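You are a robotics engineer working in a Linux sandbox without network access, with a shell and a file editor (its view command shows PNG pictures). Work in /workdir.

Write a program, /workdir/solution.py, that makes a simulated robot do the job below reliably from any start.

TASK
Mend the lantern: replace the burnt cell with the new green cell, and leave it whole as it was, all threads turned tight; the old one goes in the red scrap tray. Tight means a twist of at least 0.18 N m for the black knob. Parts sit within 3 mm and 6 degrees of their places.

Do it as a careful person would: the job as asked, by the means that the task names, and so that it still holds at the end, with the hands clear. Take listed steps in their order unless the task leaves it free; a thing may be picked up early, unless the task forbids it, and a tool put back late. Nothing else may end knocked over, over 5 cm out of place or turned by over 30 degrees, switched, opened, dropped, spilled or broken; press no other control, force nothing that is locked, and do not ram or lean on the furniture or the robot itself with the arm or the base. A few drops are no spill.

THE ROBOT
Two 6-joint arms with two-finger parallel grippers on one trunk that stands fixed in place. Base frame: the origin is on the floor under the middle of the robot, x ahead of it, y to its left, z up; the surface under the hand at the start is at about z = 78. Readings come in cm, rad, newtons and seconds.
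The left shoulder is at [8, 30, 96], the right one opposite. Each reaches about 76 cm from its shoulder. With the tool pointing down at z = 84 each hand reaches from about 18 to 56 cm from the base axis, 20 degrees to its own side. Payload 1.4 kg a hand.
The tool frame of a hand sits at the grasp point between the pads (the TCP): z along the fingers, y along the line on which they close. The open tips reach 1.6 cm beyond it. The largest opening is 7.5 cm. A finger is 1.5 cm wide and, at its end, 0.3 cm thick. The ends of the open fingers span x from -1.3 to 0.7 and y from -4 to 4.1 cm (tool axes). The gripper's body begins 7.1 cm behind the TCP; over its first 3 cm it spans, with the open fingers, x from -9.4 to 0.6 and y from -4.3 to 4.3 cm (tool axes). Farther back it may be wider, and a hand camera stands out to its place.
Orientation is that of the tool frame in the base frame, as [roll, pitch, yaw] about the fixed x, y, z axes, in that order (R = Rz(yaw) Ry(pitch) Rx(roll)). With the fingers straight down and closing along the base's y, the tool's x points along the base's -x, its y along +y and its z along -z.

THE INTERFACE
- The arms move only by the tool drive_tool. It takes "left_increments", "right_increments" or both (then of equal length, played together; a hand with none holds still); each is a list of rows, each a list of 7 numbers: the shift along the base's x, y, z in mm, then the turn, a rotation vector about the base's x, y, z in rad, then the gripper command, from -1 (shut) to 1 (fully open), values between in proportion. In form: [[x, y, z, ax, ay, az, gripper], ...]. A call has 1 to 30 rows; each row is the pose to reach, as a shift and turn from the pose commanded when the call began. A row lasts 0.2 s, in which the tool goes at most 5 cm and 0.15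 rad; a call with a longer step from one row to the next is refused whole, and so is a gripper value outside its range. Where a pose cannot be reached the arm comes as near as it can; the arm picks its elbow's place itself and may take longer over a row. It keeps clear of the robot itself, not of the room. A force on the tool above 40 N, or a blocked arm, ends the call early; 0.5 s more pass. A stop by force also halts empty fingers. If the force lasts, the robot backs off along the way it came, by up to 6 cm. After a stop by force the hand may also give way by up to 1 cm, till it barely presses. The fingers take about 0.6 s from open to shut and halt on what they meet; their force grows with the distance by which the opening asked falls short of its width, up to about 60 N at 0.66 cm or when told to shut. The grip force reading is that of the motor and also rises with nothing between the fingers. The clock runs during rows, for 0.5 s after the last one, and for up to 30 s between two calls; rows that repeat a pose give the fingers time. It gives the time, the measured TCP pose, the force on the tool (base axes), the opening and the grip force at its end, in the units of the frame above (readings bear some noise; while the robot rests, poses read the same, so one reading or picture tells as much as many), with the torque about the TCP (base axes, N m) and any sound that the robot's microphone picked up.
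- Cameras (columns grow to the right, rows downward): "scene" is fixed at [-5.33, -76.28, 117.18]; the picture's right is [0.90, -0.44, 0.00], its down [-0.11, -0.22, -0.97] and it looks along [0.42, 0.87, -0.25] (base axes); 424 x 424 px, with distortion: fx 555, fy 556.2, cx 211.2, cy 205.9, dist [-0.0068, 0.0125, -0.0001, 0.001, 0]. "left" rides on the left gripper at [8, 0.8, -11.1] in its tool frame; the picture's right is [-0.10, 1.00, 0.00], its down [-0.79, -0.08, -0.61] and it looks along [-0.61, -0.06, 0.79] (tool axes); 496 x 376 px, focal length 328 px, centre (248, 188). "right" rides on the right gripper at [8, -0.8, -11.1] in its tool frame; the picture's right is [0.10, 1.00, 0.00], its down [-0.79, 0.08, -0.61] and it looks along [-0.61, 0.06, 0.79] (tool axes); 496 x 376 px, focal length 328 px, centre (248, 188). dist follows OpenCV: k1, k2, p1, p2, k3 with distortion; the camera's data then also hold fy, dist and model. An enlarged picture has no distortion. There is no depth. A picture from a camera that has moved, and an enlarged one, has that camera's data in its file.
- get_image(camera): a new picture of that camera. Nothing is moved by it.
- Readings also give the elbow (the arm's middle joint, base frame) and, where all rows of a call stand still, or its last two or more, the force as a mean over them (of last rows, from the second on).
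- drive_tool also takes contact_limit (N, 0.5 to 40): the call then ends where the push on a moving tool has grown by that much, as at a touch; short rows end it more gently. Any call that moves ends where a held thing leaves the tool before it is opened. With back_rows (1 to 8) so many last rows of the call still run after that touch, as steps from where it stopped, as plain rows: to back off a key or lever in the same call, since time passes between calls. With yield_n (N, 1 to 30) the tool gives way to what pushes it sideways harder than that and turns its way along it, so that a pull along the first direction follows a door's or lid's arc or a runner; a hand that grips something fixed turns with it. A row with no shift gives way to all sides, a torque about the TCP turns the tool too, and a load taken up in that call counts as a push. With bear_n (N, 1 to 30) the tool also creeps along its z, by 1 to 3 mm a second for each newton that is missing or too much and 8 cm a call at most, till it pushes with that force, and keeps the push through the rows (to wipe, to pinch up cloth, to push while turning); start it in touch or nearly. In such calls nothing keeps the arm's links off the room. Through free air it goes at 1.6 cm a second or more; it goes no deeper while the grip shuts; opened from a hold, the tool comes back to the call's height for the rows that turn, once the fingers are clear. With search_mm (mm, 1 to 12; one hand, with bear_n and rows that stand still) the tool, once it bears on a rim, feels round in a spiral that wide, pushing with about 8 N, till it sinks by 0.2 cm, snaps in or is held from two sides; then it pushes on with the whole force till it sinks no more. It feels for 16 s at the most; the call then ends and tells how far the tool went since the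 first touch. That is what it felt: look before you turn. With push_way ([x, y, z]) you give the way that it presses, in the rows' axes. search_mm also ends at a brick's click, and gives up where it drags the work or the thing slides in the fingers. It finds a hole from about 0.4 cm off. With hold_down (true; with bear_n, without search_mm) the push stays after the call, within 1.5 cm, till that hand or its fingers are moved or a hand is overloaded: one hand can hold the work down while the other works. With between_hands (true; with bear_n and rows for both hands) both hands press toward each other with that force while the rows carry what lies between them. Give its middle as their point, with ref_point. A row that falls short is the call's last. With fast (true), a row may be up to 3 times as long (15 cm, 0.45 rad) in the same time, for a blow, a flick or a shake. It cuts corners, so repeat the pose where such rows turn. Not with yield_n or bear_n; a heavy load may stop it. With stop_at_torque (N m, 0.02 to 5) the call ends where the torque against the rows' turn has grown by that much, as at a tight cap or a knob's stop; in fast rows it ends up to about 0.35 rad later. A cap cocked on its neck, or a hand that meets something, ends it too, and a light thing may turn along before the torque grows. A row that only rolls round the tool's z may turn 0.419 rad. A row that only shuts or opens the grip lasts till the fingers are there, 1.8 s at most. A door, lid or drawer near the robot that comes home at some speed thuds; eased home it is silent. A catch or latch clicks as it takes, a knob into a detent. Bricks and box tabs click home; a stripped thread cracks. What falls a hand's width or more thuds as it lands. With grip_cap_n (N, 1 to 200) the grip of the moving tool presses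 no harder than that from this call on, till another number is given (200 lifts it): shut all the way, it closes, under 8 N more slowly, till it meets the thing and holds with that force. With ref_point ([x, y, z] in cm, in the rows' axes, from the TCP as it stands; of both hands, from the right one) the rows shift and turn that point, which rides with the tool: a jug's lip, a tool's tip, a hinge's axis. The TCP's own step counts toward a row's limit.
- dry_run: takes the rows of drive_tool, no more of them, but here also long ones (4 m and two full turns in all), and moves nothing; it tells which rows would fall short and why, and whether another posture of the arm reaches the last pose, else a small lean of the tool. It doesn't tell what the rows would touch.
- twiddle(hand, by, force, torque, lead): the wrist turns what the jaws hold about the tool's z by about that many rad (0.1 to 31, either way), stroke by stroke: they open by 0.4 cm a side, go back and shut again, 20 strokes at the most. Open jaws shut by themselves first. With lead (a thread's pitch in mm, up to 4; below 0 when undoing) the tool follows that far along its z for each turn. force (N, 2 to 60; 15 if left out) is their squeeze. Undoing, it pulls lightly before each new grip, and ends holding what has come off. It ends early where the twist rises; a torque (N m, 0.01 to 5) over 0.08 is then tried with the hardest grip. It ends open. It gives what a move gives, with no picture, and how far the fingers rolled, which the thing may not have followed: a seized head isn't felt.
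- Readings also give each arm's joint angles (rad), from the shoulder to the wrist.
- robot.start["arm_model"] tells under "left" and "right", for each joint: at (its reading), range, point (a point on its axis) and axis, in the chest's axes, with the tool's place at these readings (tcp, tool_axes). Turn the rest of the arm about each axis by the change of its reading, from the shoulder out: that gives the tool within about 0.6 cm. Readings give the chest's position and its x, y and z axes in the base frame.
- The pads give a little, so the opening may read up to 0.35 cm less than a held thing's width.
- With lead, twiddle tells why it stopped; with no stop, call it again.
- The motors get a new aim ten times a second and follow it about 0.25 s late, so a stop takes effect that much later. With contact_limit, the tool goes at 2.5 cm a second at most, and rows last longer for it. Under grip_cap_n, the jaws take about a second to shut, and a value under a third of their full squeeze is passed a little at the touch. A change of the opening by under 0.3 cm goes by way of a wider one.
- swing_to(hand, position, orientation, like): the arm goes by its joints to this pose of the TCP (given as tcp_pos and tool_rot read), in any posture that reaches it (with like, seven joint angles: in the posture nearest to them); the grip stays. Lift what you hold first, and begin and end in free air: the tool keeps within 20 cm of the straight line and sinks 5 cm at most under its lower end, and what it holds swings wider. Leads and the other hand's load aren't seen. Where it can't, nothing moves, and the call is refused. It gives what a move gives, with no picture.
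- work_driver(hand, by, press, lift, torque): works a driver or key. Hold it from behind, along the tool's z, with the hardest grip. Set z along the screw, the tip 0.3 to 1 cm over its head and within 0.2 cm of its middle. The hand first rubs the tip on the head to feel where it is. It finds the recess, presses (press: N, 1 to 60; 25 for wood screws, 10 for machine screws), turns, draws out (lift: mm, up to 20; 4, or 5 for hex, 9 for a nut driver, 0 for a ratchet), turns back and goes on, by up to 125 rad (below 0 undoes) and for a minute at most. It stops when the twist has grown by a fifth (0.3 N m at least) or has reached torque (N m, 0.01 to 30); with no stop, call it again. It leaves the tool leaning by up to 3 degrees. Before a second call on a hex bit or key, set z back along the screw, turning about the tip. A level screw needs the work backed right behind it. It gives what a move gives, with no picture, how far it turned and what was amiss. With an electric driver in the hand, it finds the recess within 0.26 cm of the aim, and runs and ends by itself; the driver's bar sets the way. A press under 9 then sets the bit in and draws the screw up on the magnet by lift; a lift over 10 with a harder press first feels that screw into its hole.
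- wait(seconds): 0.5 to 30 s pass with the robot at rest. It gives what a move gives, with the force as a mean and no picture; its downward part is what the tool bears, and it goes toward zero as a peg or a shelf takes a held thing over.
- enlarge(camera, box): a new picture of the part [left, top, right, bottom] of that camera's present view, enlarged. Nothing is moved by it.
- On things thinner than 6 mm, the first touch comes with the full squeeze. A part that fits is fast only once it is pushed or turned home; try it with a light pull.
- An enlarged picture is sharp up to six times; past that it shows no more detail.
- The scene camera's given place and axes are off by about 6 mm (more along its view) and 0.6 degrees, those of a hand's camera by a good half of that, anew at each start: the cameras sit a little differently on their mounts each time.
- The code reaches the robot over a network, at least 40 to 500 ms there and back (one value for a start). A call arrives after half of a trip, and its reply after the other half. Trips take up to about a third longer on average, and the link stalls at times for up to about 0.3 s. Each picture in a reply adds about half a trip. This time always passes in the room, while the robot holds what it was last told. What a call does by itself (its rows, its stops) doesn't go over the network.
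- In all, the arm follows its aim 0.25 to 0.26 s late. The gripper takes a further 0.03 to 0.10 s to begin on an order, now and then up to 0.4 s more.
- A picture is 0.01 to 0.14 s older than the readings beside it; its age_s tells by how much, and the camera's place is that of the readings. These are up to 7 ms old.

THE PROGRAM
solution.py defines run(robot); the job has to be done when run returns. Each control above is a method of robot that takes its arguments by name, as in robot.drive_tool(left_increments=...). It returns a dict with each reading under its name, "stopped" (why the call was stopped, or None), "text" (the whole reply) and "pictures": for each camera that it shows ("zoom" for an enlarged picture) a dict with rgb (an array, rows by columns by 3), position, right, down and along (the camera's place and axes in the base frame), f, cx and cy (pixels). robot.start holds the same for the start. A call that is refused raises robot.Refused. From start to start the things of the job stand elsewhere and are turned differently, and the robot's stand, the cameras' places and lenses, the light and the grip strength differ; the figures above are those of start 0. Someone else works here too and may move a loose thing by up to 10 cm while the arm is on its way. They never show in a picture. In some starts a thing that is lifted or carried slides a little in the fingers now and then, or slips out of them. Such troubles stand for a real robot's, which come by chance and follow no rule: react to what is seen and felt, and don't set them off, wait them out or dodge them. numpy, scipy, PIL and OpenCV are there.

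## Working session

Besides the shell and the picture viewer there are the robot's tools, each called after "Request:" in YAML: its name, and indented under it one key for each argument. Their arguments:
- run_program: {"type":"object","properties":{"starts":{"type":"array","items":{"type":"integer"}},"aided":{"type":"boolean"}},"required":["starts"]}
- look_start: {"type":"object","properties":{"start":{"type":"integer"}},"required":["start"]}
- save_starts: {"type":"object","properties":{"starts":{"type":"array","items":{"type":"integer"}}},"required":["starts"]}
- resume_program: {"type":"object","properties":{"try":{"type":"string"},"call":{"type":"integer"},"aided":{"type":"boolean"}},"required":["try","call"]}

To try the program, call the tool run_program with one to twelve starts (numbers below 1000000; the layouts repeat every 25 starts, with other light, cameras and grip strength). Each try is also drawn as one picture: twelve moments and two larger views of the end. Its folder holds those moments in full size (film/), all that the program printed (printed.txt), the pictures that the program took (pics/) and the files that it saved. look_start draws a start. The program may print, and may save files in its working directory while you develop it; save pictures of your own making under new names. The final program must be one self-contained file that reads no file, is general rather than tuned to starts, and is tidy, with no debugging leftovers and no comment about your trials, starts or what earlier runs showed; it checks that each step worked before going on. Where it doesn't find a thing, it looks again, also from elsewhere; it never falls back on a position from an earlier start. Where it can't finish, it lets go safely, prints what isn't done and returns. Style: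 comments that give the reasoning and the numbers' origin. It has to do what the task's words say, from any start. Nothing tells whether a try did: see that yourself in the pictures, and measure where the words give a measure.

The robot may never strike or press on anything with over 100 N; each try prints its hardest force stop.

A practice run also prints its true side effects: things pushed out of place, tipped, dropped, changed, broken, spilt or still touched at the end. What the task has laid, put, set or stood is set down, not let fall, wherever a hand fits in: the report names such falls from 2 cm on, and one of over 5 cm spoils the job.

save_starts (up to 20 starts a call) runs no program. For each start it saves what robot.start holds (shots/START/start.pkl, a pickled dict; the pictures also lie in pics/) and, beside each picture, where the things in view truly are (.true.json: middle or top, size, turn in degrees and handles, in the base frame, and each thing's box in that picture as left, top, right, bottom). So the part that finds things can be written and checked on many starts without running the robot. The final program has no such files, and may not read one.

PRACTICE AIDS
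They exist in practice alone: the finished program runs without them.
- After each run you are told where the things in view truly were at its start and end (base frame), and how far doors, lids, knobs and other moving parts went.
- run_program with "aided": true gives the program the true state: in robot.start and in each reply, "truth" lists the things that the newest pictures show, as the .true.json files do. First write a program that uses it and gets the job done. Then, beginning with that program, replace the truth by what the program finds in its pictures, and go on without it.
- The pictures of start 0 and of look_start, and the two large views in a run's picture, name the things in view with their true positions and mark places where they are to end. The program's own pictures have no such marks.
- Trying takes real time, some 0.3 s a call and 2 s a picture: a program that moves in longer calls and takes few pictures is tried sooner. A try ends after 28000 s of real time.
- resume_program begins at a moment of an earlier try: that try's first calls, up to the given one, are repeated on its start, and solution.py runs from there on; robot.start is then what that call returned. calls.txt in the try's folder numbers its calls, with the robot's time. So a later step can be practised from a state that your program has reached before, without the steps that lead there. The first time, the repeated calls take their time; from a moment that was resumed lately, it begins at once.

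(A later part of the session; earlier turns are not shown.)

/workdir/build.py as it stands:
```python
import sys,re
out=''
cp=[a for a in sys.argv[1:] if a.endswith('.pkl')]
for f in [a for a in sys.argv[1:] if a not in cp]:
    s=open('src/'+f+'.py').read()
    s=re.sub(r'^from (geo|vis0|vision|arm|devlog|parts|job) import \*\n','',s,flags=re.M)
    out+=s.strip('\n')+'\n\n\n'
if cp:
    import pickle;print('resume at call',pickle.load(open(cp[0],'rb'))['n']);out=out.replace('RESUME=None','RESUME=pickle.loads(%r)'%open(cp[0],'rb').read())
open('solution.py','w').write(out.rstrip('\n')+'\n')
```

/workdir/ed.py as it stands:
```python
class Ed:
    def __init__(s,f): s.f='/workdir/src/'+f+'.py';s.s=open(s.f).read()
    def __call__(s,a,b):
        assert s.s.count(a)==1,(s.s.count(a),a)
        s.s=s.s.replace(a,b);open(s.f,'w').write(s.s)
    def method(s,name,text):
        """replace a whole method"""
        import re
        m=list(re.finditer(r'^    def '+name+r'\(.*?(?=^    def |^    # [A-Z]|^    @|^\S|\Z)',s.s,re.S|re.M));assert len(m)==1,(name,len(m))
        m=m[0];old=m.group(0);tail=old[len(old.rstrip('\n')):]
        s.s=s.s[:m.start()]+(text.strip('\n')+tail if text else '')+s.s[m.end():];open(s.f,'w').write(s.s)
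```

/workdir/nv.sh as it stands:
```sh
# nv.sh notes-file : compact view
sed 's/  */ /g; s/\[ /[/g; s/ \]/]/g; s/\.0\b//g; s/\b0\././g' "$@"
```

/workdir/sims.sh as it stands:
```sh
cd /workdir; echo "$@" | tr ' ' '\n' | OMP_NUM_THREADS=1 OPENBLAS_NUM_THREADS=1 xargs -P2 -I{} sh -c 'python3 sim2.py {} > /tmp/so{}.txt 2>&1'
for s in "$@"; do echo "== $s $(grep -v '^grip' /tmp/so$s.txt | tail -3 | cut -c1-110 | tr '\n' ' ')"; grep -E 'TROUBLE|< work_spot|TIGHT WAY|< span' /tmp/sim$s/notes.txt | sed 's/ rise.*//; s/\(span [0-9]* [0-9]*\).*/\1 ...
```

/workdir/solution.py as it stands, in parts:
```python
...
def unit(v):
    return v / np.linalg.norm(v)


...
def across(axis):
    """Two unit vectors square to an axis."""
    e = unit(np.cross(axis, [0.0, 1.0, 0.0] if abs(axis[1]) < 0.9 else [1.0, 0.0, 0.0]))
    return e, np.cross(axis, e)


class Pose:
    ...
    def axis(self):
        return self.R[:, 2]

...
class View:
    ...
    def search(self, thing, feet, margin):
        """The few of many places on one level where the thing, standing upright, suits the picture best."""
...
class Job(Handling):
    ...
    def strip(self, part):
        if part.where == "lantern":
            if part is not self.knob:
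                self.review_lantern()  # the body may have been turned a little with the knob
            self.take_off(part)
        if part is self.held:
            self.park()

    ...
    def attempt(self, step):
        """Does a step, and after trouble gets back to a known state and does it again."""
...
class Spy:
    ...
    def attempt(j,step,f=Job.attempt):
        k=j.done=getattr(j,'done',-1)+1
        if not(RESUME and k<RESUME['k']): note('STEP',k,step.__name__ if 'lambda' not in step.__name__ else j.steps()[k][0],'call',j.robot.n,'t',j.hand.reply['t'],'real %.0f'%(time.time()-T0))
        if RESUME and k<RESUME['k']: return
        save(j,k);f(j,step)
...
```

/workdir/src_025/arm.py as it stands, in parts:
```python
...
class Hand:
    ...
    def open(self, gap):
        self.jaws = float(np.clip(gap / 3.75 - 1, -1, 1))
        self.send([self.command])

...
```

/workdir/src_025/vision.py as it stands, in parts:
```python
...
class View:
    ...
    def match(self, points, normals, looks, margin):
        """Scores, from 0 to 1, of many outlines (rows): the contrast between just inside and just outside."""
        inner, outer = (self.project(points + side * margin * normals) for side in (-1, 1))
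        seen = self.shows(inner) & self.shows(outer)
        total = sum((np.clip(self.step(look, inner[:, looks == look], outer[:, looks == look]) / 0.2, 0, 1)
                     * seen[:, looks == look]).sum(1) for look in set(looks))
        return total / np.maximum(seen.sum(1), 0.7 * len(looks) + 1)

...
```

```bash
cd /workdir && for r in 017_start32 018_start57 018_start69 019_start81 019_start89 021_start125 021_start142; do echo "=== $r"; awk '/^STEP/{s=$0} /TROUBLE.*(left the)/{print s; print prev2; print prev; f=1; c=0} f&&/ = /{print; c++; if(c>=2)f=0} {prev2=prev; prev=$0}' runs/$r/notes.txt | cut -c1-210 | head -12; tail -1 runs/$r/printed.txt | cut -c1-200; done; ls runs/020_start*/ | head -8; grep -l "left the" runs/020_start*/* 2>/dev/null
```

```text
=== 017_start32
STEP 4 take off the hat call 155 t 307.6 real 723
      mv 163 t 319.5 tip [42.79 24.38 13.44] err [ 0.15  0.   -0.11] [-0.  -0.2  0. ] P 0 F [ 0. -1. -4.] Tz -0.03 gap 2.3
   !! 164 stopped in row 8 (left hand): the held thing left the tool; the commanded pose is now the measured one ['stopped in row 8 (left hand): the held thing left the tool; the commanded pose is now the measu
   = rel  head 0 || gc 40.6 35.3 82 y-167 | T 43.4 24.8 86.9 y-86 | G 43.5 24.9 88.5 y-85 | H 43.5 24.8 91.4 y-86 | K 37.3 43.3 79.6 y-55 | B 43.5 24.8 86.2 y-86
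   = rel  head 5 || gc 40.6 35.3 82 y-167 | T 43.4 24.8 86.9 y-86 | G 43.5 24.9 88.5 y-85 | H 43.5 24.8 91.4 y-86 | K 37.3 43.3 79.6 y-55 | B 43.5 24.8 86.2 y-86
Gave up: the hat cannot be found. Not done: take off the hat, take off the light tower, put the burnt cell in the tray, put in the new cell, turn the lantern back, put on the light tower, put on the h
=== 018_start57
STEP 10 put on the light tower call 285 t 524.6 real 920
  > lift
      mv 294 t 539.1 tip [34.31 14.03  5.31] err [ 0.07 -0.04  0.05] [-0.2 -0.4 -0. ] P 0 F [ 4. -1. -0.] Tz 0.0 gap 5.33
   = rel  head -3 || gc 41.8 23.7 82.5 y-88 | gc 41.9 26.5 82.5 y-93 | T 35.5 14.2 82.1 y-108 | G 35.4 14.2 83.7 y-109 | H 47.4 44.5 79.9 y-59 | K 37.3 43.4 79.6 y-93 | bc 47.6 1.3 82.4 y143 | B 41.8 25.1 86.2 
   = rel  head -3 || gc 41.8 23.7 82.5 y-88 | gc 41.9 26.5 82.5 y-93 | T 35.5 14.2 82.1 y-108 | G 35.4 14.2 83.7 y-109 | H 47.4 44.5 79.9 y-59 | K 37.3 43.4 79.6 y-93 | bc 47.6 1.3 82.4 y143 | B 41.8 25.1 86.2 
The lantern is mended.
=== 018_start69
STEP 6 take off the light tower call 194 t 380.3 real 731
      mv 204 t 394.9 tip [37.76 13.22  6.73] err [-0.06 -0.   -0.25] [ 0.2  0.3 -0. ] P 0 F [-1. -0. -4.] Tz 0.01 gap 5.95
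   !! 205 stopped in row 12 (left hand): the held thing left the tool; the commanded pose is now the measured one ['stopped in row 12 (left hand): the held thing left the tool; the commanded pose is now the mea
   = rel  head 9 || gc 48.5 22.1 82 y-157 | T 38.6 13.6 86.9 y-77 | G 38.6 13.6 88.5 y-77 | H 52.2 32.3 79.9 y-53 | K 38.7 -0.4 79.6 y-138 | B 38.6 13.6 86.2 y-84 | tray 50.2 -8.9 80.5 y-177
   = rel  head 9 || gc 48.5 22.1 82 y-157 | T 38.6 13.6 86.9 y-77 | G 38.6 13.6 88.5 y-77 | H 52.2 32.3 79.9 y-53 | K 38.7 -0.4 79.6 y-138 | B 38.6 13.6 86.2 y-84 | tray 50.2 -8.9 80.5 y-177
The lantern is mended.
=== 019_start81
STEP 8 load call 242 t 519.0 real 834
  > lift
   !! 250 stopped in row 11 (left hand): the held thing left the tool; the commanded pose is now the measured one ['stopped in row 11 (left hand): the held thing left the tool; the commanded pose is now the mea
STEP 8 load call 242 t 519.0 real 834
  > free_hand
   !! 251 stopped in row 1 (left hand): the held thing left the tool; the commanded pose is now the measured one ['stopped in row 1 (left hand): the held thing left the tool; the commanded pose is now the measu
   = rel  head -92 || gc 48.6 16.5 82 y-20 | gc 44.1 25.4 82.5 y172 | T 45.2 38.1 82.1 y-65 | G 45.2 38.2 83.7 y-65 | H 37 13.5 79.9 y-106 | K 46.9 8.6 79.6 y-114 | bc 44.1 -5.2 82.4 y135 | B 42.7 25.6 86.2 y17
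   = rel  head -92 || gc 48.6 16.5 82 y-20 | gc 44.1 25.4 82.5 y172 | T 45.2 38.1 82.1 y-65 | G 45.2 38.2 83.7 y-65 | H 37 13.5 79.9 y-106 | K 46.9 8.6 79.6 y-114 | bc 44.1 -5.2 82.4 y135 | B 42.7 25.6 86.2 y17
The lantern is mended.
=== 019_start89
STEP 7 scrap call 221 t 396.5 real 688
      mv 261 t 462.1 tip [37.13 21.15  6.55] err [ 0.07  0.   -0.14] [-0.1 -0.3  0. ] P 0 F [ 0. -1. -3.] Tz -0.03 gap 1.71
   !! 262 stopped in row 10 (left hand): the held thing left the tool; the commanded pose is now the measured one ['stopped in row 10 (left hand): the held thing left the tool; the commanded pose is now the mea
   = rel  head -98 || gc 42.8 5.5 82 y-105 | gc 41.1 20.2 82.5 y162 | T 44.7 29.9 82.1 y-68 | G 44.7 29.9 83.7 y-68 | H 43.8 42.8 79.9 y-52 | K 51.6 25.7 79.6 y-54 | bc 38.4 21 82.5 y174 | B 39.7 20.6 86.2 y162
   = rel  head -98 || gc 42.8 5.5 82 y-105 | gc 41.1 20.2 82.5 y162 | T 44.7 29.9 82.1 y-68 | G 44.7 29.9 83.7 y-68 | H 43.8 42.8 79.9 y-52 | K 51.6 25.7 79.6 y-54 | bc 38.4 21 82.5 y174 | B 39.7 20.6 86.2 y162
The lantern is mended.
=== 021_start125
STEP 10 put on the light tower call 281 t 483.8 real 790
  > lift
      mv 290 t 497.6 tip [39.91 28.2   5.05] err [-0.07 -0.02 -0.05] [0.  0.1 0. ] P 0 F [ 6.  0. -1.] Tz -0.01 gap 5.31
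   = rel  head 1 || gc 41.5 15.9 82.5 y-57 | gc 41.5 18.8 82.5 y-90 | T 45.6 28.6 82.1 y-41 | G 44.4 28.7 83.8 y-42 t9 | H 46.6 42.3 79.9 y-23 | K 39.4 4.1 79.6 y-162 | bc 44.4 -15.1 82.4 y129 | B 41.6 17.3 86.
   = rel  head 1 || gc 41.5 15.9 82.5 y-57 | gc 41.5 18.8 82.5 y-90 | T 45.6 28.6 82.1 y-41 | G 44.4 28.7 83.8 y-42 t9 | H 46.6 42.3 79.9 y-23 | K 39.4 4.1 79.6 y-162 | B 41.6 17.3 86.2 y-90 | tray 42.5 -13.5 8
Gave up: the lantern isn't where it was. Not done: put on the hat, screw the knob tight, stand the lantern as it stood, take the hand away.
=== 021_start142
STEP 8 load call 246 t 445.6 real 765
  > lift
   !! 254 stopped in row 9 (left hand): the held thing left the tool; the commanded pose is now the measured one ['stopped in row 9 (left hand): the held thing left the tool; the commanded pose is now the measu
   = rel  head -116 || gc 48 18.1 82 y-12 | gc 39.3 19.7 82.5 y159 | T 42 32.3 82.1 y-64 | G 42 32.3 83.7 y-64 | H 32.2 7.8 79.9 y-108 | K 33 35.4 79.6 y-62 | bc 38.8 -10.3 82.4 y130 | B 38 20.2 86.2 y159
   = rel  head -116 || gc 48 18.1 82 y-12 | gc 39.3 19.7 82.5 y159 | T 42 32.3 82.1 y-64 | G 42 32.3 83.7 y-64 | H 32.2 7.8 79.9 y-108 | K 33 35.4 79.6 y-62 | bc 38.8 -10.3 82.4 y130 | B 38 20.2 86.2 y159
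The lantern is mended.
runs/020_start100/:
calls.txt
film
film.png
pics
printed.txt
solution.py

runs/020_start100/solution.py
runs/020_start101/solution.py
runs/020_start102/solution.py
runs/020_start103/solution.py
runs/020_start106/solution.py
runs/020_start107/solution.py
runs/020_start111/solution.py
runs/020_start112/solution.py
runs/020_start116/solution.py
runs/020_start120/solution.py
runs/020_start121/solution.py
runs/020_start124/solution.py
```

```bash
cd /workdir && for n in 016 017 018 019 021 024 025; do for d in runs/${n}_start*; do [ -f $d/notes.txt ] && awk -v d=$d '/^STEP/{s=$2} /TROUBLE/{ if ($0 !~ /lantern isn.t where/ && $0 !~ /stopped/) print d, s, $0}' $d/notes.txt | uniq | sed 's#runs/##' | cut -c1-130 | head -3; done; done | head -70; for n in 017 018 019 021 024; do python3 slips.py $n | grep MOVED | cut -c1-200; done
```

```text
016_start0 5  ## TROUBLE there is no room to put the light tower down
016_start10 8  ## TROUBLE the left arm cannot reach [ 49.   21.  104.4]
016_start19 5  ## TROUBLE there is no room to put the light tower down
016_start3 8  ## TROUBLE the new cell doesn't go in
016_start5 5  ## TROUBLE there is no room to put the light tower down
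017_start25 11  ## TROUBLE the knob cannot be taken as it is needed
017_start29 6  ## TROUBLE the left arm cannot reach [55.  -4.1 87.6]
017_start29 6  ## TROUBLE the left arm cannot reach [54.4 -4.2 88.7]
017_start29 6  ## TROUBLE the burnt cell isn't in the tray
017_start32 4  ## TROUBLE the hat cannot be found
017_start34 3  ## TROUBLE the fingers missed their hold on the lantern
017_start34 7  ## TROUBLE the new cell doesn't sit in its place
017_start34 7  ## TROUBLE the new cell cannot be found
017_start36 6  ## TROUBLE the tray is out of reach
018_start57 10  ## TROUBLE the light tower has left the fingers
018_start61 13  ## TROUBLE the lantern doesn't stand as it stood
018_start63 13  ## TROUBLE the lantern doesn't stand as it stood
019_start77 7  ## TROUBLE the burnt cell cannot be told from the good one
019_start84 7  ## TROUBLE the burnt cell cannot be told from the good one
019_start85 8  ## TROUBLE the left arm cannot reach [ 48.8  20.9 104.4]
021_start125 10  ## TROUBLE the light tower has left the fingers
021_start125 11  ## TROUBLE the hat doesn't sit in its place
024_start170 8  ## TROUBLE the new cell isn't where it was
024_start170 12  ## TROUBLE the knob isn't where it was
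```

```bash
cd /workdir && cat > t30.py <<'E'
# things that jumped between two sightings although the hand was not at them
import glob,re,numpy as np
for run in sorted(sum([glob.glob(f'runs/{n}_start*') for n in ('017','018','019','021','024','025')],[])):
    last={};out=[];step=None;active=None
    for l in open(run+'/notes.txt'):
        if l.startswith('STEP'): step=int(l.split()[1])
        m=re.match(r'\s+= rel.*\|\| (.*)',l)
        if not m: continue
        for it in m[1].split('|'):
            w=it.split()
            if len(w)<4: continue
            try: p=np.array(w[1:4],float)
            except: continue
            k=w[0]
            if k=='gc' and p[2]>82.3: continue
            if k in('T','G','H','K') and p[2]>84: last.pop(k,None);continue
            if k=='G':continue
            if k in last:
                q,s=last[k]
                if np.linalg.norm((p-q)[:2])>1.2 and abs(p[2]-q[2])<.2 and not (k=='B'):
                    out.append(f'{k} step{s}->{step} {q[:2]}->{p[:2]}')
            last[k]=(p,step)
    if out: print(run[5:],'; '.join(out)[:300])
E
python3 t30.py | head -40
```

```text
017_start25 bc step6->6 [42.9 13.9]->[41.8 15.5]; bc step6->7 [41.8 15.5]->[ 43.7 -15.1]; K step11->11 [34.3  7.9]->[36.5  6. ]
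017_start27 bc step6->6 [48.7 18.3]->[46.8 21.3]; bc step6->7 [46.8 21.3]->[48.2 -9.1]
017_start29 bc step6->6 [48.4 14.1]->[46.7 15.9]
017_start30 bc step6->6 [49.4  7.3]->[47.5  6.1]; bc step6->6 [47.5  6.1]->[46.3  5.5]; bc step6->7 [46.3  5.5]->[ 44.6 -24.7]; gc step7->7 [ 51.9 -13.7]->[ 39.2 -14.2]
017_start31 bc step6->6 [43.7 23.4]->[41.6 25. ]; bc step6->7 [41.6 25. ]->[42.9 -4.4]
017_start34 bc step6->6 [48.8 13.5]->[47.  16.1]
017_start36 bc step6->6 [48.4  9.5]->[46.5 10.9]
017_start37 bc step6->6 [43.5 23.3]->[41.6 25.4]; bc step6->7 [41.6 25.4]->[42.3 -3.8]
017_start40 bc step6->6 [48.5 18.3]->[46.5 20.7]; bc step6->7 [46.5 20.7]->[49.1 -8.7]
017_start42 bc step6->6 [38.8 18.2]->[36.6 20.4]; bc step6->7 [36.6 20.4]->[38.5 -8.9]
017_start44 bc step6->6 [48.5 13.7]->[46.5 16.1]; bc step6->7 [46.5 16.1]->[ 51.6 -10.2]
018_start54 bc step7->7 [41.  27.7]->[38.6 29.5]; bc step7->8 [38.6 29.5]->[54.  -5.7]
018_start55 bc step7->7 [39.2 14.8]->[37.1 17.5]; bc step7->8 [37.1 17.5]->[ 47.5 -23.4]; gc step8->8 [ 51.9 -13.7]->[46.1 37.9]
018_start57 bc step7->7 [43.7 23.3]->[41.4 25.3]; bc step7->8 [41.4 25.3]->[47.6  1.3]; T step10->10 [38.  12.9]->[35.5 14.2]
018_start61 bc step7->7 [38.8 12.7]->[36.6 15.2]; bc step7->8 [36.6 15.2]->[ 52.9 -13. ]
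018_start63 bc step7->7 [36.9  8.6]->[35.2 10.9]; bc step7->8 [35.2 10.9]->[ 43.1 -10.2]
018_start65 bc step7->7 [40.8 28.6]->[38.5 30.4]; bc step7->8 [38.5 30.4]->[48.3 -8.9]
018_start66 bc step7->7 [36.1  8.3]->[34.4 10.9]; bc step7->8 [34.4 10.9]->[ 42.  -24.4]
018_start68 bc step7->7 [40.  21.3]->[37.8 23.3]; bc step7->8 [37.8 23.3]->[38.4  3.1]
018_start69 bc step7->7 [38.8 12.2]->[36.7 14.7]; bc step7->8 [36.7 14.7]->[50.9 -9.1]
018_start70 bc step7->7 [38.8 20.4]->[36.8 22.6]; bc step7->8 [36.8 22.6]->[ 47.9 -20.1]; gc step8->8 [55.5 -7.4]->[41.7 43.4]
018_start71 bc step7->7 [37.5 14.5]->[35.7 17. ]; bc step7->8 [35.7 17. ]->[ 36.7 -12.9]
019_start76 bc step7->7 [43.9 23.6]->[41.7 25.7]; bc step7->8 [41.7 25.7]->[43.5 -5.3]
019_start77 bc step7->7 [40.7 20.4]->[38.2 22.5]; bc step7->8 [38.2 22.5]->[49.  -9.1]
019_start78 bc step7->7 [38.4 18.6]->[36.3 20.9]; bc step7->8 [36.3 20.9]->[37.2 -5.2]
019_start81 bc step7->7 [43.6 23.7]->[41.3 25.8]; bc step7->8 [41.3 25.8]->[44.1 -5.2]; gc step8->8 [51.7 16.2]->[48.6 16.5]
019_start83 bc step7->7 [43.5 18.5]->[41.4 20.7]; bc step7->8 [41.4 20.7]->[44.  -9.9]
019_start84 bc step7->7 [39.3 20.6]->[36.9 22.6]; bc step7->8 [36.9 22.6]->[ 48.4 -15.8]
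019_start85 bc step7->7 [43.5 23.4]->[41.4 25.3]; bc step7->8 [41.4 25.3]->[45.  -5.1]
019_start89 bc step7->7 [40.3 18.8]->[38.3 21.1]; bc step7->8 [38.4 21. ]->[49.  -9.4]
019_start92 bc step7->7 [38.7 18.3]->[36.8 20.5]; bc step7->8 [36.8 20.5]->[38.1 -9.3]
019_start97 bc step7->7 [40.2 17.2]->[38.2 19.4]; bc step7->8 [38.2 19.4]->[ 48.8 -14.5]; K step12->12 [38.7 29.6]->[52.7 26.6]
019_start98 bc step7->7 [40.2 17.9]->[38.3 19.9]; bc step7->8 [38.3 19.9]->[51.  -9.8]
019_start99 bc step7->7 [38.9 14.9]->[36.9 17.3]; bc step7->8 [36.9 17.3]->[ 49.3 -20.6]; gc step8->8 [55.1 -7.6]->[38.  33.1]
021_start125 bc step7->7 [43.1 15.1]->[40.6 17.4]; bc step7->8 [40.6 17.4]->[ 44.4 -15.1]
021_start129 bc step7->7 [41.6 27.7]->[39.4 29.4]; bc step7->8 [39.4 29.4]->[54.1 -5. ]
021_start130 bc step7->7 [38.8 15.2]->[36.7 17.7]; bc step7->8 [36.7 17.7]->[ 47.6 -24.1]; gc step8->8 [ 51.9 -13.7]->[45.9 36.9]
021_start133 bc step7->7 [43.4 18.4]->[41.4 20.4]; bc step7->8 [41.4 20.4]->[43.9 -9.6]
021_start134 bc step7->7 [38.7 20.5]->[36.3 22.7]; bc step7->8 [36.3 22.7]->[ 48.4 -15.8]
021_start135 bc step7->7 [43.6 23.4]->[41.4 25.4]; bc step7->8 [41.4 25.4]->[44.2 -5.1]
```

```bash
cd /workdir && cat > e12.py <<'E'
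from ed import Ed
r=Ed('job')
r('''    for done, (name, step) in enumerate(steps):
        try:
            job.attempt(step)
        except Trouble as trouble:
''','''    for done, (_, step) in enumerate(steps):
        try:
            job.attempt(step)
        except Exception as trouble:  # whatever it is, the hand must not be left holding or pressing
''')
E
python3 e12.py; python3 build.py geo vision parts arm job && cat > lint.py <<'E'
import ast,re,collections
s=open('solution.py').read();t=ast.parse(s)
print('lines',s.count('\n'),'long',[i+1 for i,l in enumerate(s.split('\n')) if len(l)>120],'trailing',[i+1 for i,l in enumerate(s.split('\n')) if l!=l.rstrip()])
loads=collections.Counter(n.id for n in ast.walk(t) if isinstance(n,ast.Name) and isinstance(n.ctx,ast.Load))
attrs=collections.Counter(n.attr for n in ast.walk(t) if isinstance(n,ast.Attribute) and isinstance(n.ctx,ast.Load))
for n in ast.walk(t):
    if isinstance(n,(ast.FunctionDef,ast.ClassDef)) and not loads[n.name] and not attrs[n.name] and not n.name.startswith('__'): print('unused def',n.name)
    if isinstance(n,ast.Attribute) and isinstance(n.ctx,ast.Store) and not attrs[n.attr]: print('unused attr',n.attr)
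    if isinstance(n,(ast.Import,ast.ImportFrom)):
        for a in n.names:
            if not loads[a.asname or a.name]: print('unused import',a.name)
    if isinstance(n,ast.FunctionDef):
        l={m.id for m in ast.walk(n) if isinstance(m,ast.Name) and isinstance(m.ctx,ast.Load)}
        for m in ast.walk(n):
            if isinstance(m,ast.Name) and isinstance(m.ctx,ast.Store) and m.id not in l and m.id!='_': print('unused local',n.name,m.id)
        for a in n.args.args:
            if a.arg not in l and a.arg!='self': print('unused arg',n.name,a.arg)
for n in t.body:
    if isinstance(n,ast.Assign):
        for m in ast.walk(n):
            if isinstance(m,ast.Name) and isinstance(m.ctx,ast.Store) and not loads[m.id]: print('unused const',m.id)
print([l.strip()[:100] for l in s.split('\n') if re.search(r'trial|start \d|truth|debug|open\(.*[rw]b?.\)|pickle|earlier|TODO',l)])
print(s.count('print('))
E
python3 lint.py; cp solution.py final_026.py
```

```text
lines 1859 long [] trailing []
unused def across
unused def run
['"""Learns from the lantern, seen with this pose, which in truth stands upright on the board."""']
3
```

```bash
cd /workdir && grep -ln "across(" *.py src/*.py | head; cat > e13.py <<'E'
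from ed import Ed
r=Ed('geo')
r('''def across(axis):
    """Two unit vectors square to an axis."""
    e = unit(np.cross(axis, [0.0, 1.0, 0.0] if abs(axis[1]) < 0.9 else [1.0, 0.0, 0.0]))
    return e, np.cross(axis, e)


''','')
r=Ed('arm')
r('which in truth stands upright on the board','which really stands upright on the board')
E
python3 e13.py; python3 build.py geo vision parts arm job dev; sh sims.sh 4 19 | cut -c1-120; python3 build.py geo vision parts arm job; python3 lint.py; cp solution.py final_026.py; md5sum solution.py; head -30 solution.py
```

```text
final_026.py
solution.py
src/geo.py
src/vis0.py
== 4 The lantern is mended. t 1066.8 cpu 45 turns -0.08 [{'name': 'black knob', 'centre': [48.5, 15.1, 92.6], 'yaw': 0},
 < work_spot [42. 29. 78.8]; < span 50 15; < span 80 15; < span 45 15;
== 19 The lantern is mended. t 1026.0 cpu 43 turns -0.06 [{'name': 'black knob', 'centre': [48.2, 15.0, 92.6], 'yaw': 0}
 < work_spot [41. 16. 78.8]; < span 55 15; < span 80 15; < span 50 15;
lines 1853 long [] trailing []
unused def run
[]
3
7876ab01b061faf1f277861c81cf156a  solution.py
"""Mends the lantern, with the left arm alone.

The knob, the hat and the light tower come off and are stood on the board. The burnt cell goes to the
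tray and the new one into its well. Then all goes back on, and the knob is turned tight.

Lengths are in cm, in the base frame. The tool's yaw counts from the way that leads from the shoulder,
and its lean from straight down, with the fingers pointing away from the shoulder; both are in degrees.
"""

from collections import namedtuple
from contextlib import suppress
from itertools import islice, product
from operator import itemgetter

import cv2
import numpy as np
from scipy.spatial.transform import Rotation

UP = np.array([0.0, 0.0, 1.0])
DEG = np.pi / 180


def unit(v):
    return v / np.linalg.norm(v)


def rot(v):
    """Rotation matrix of a rotation vector."""
    return cv2.Rodrigues(np.array(v, float))[0]
```

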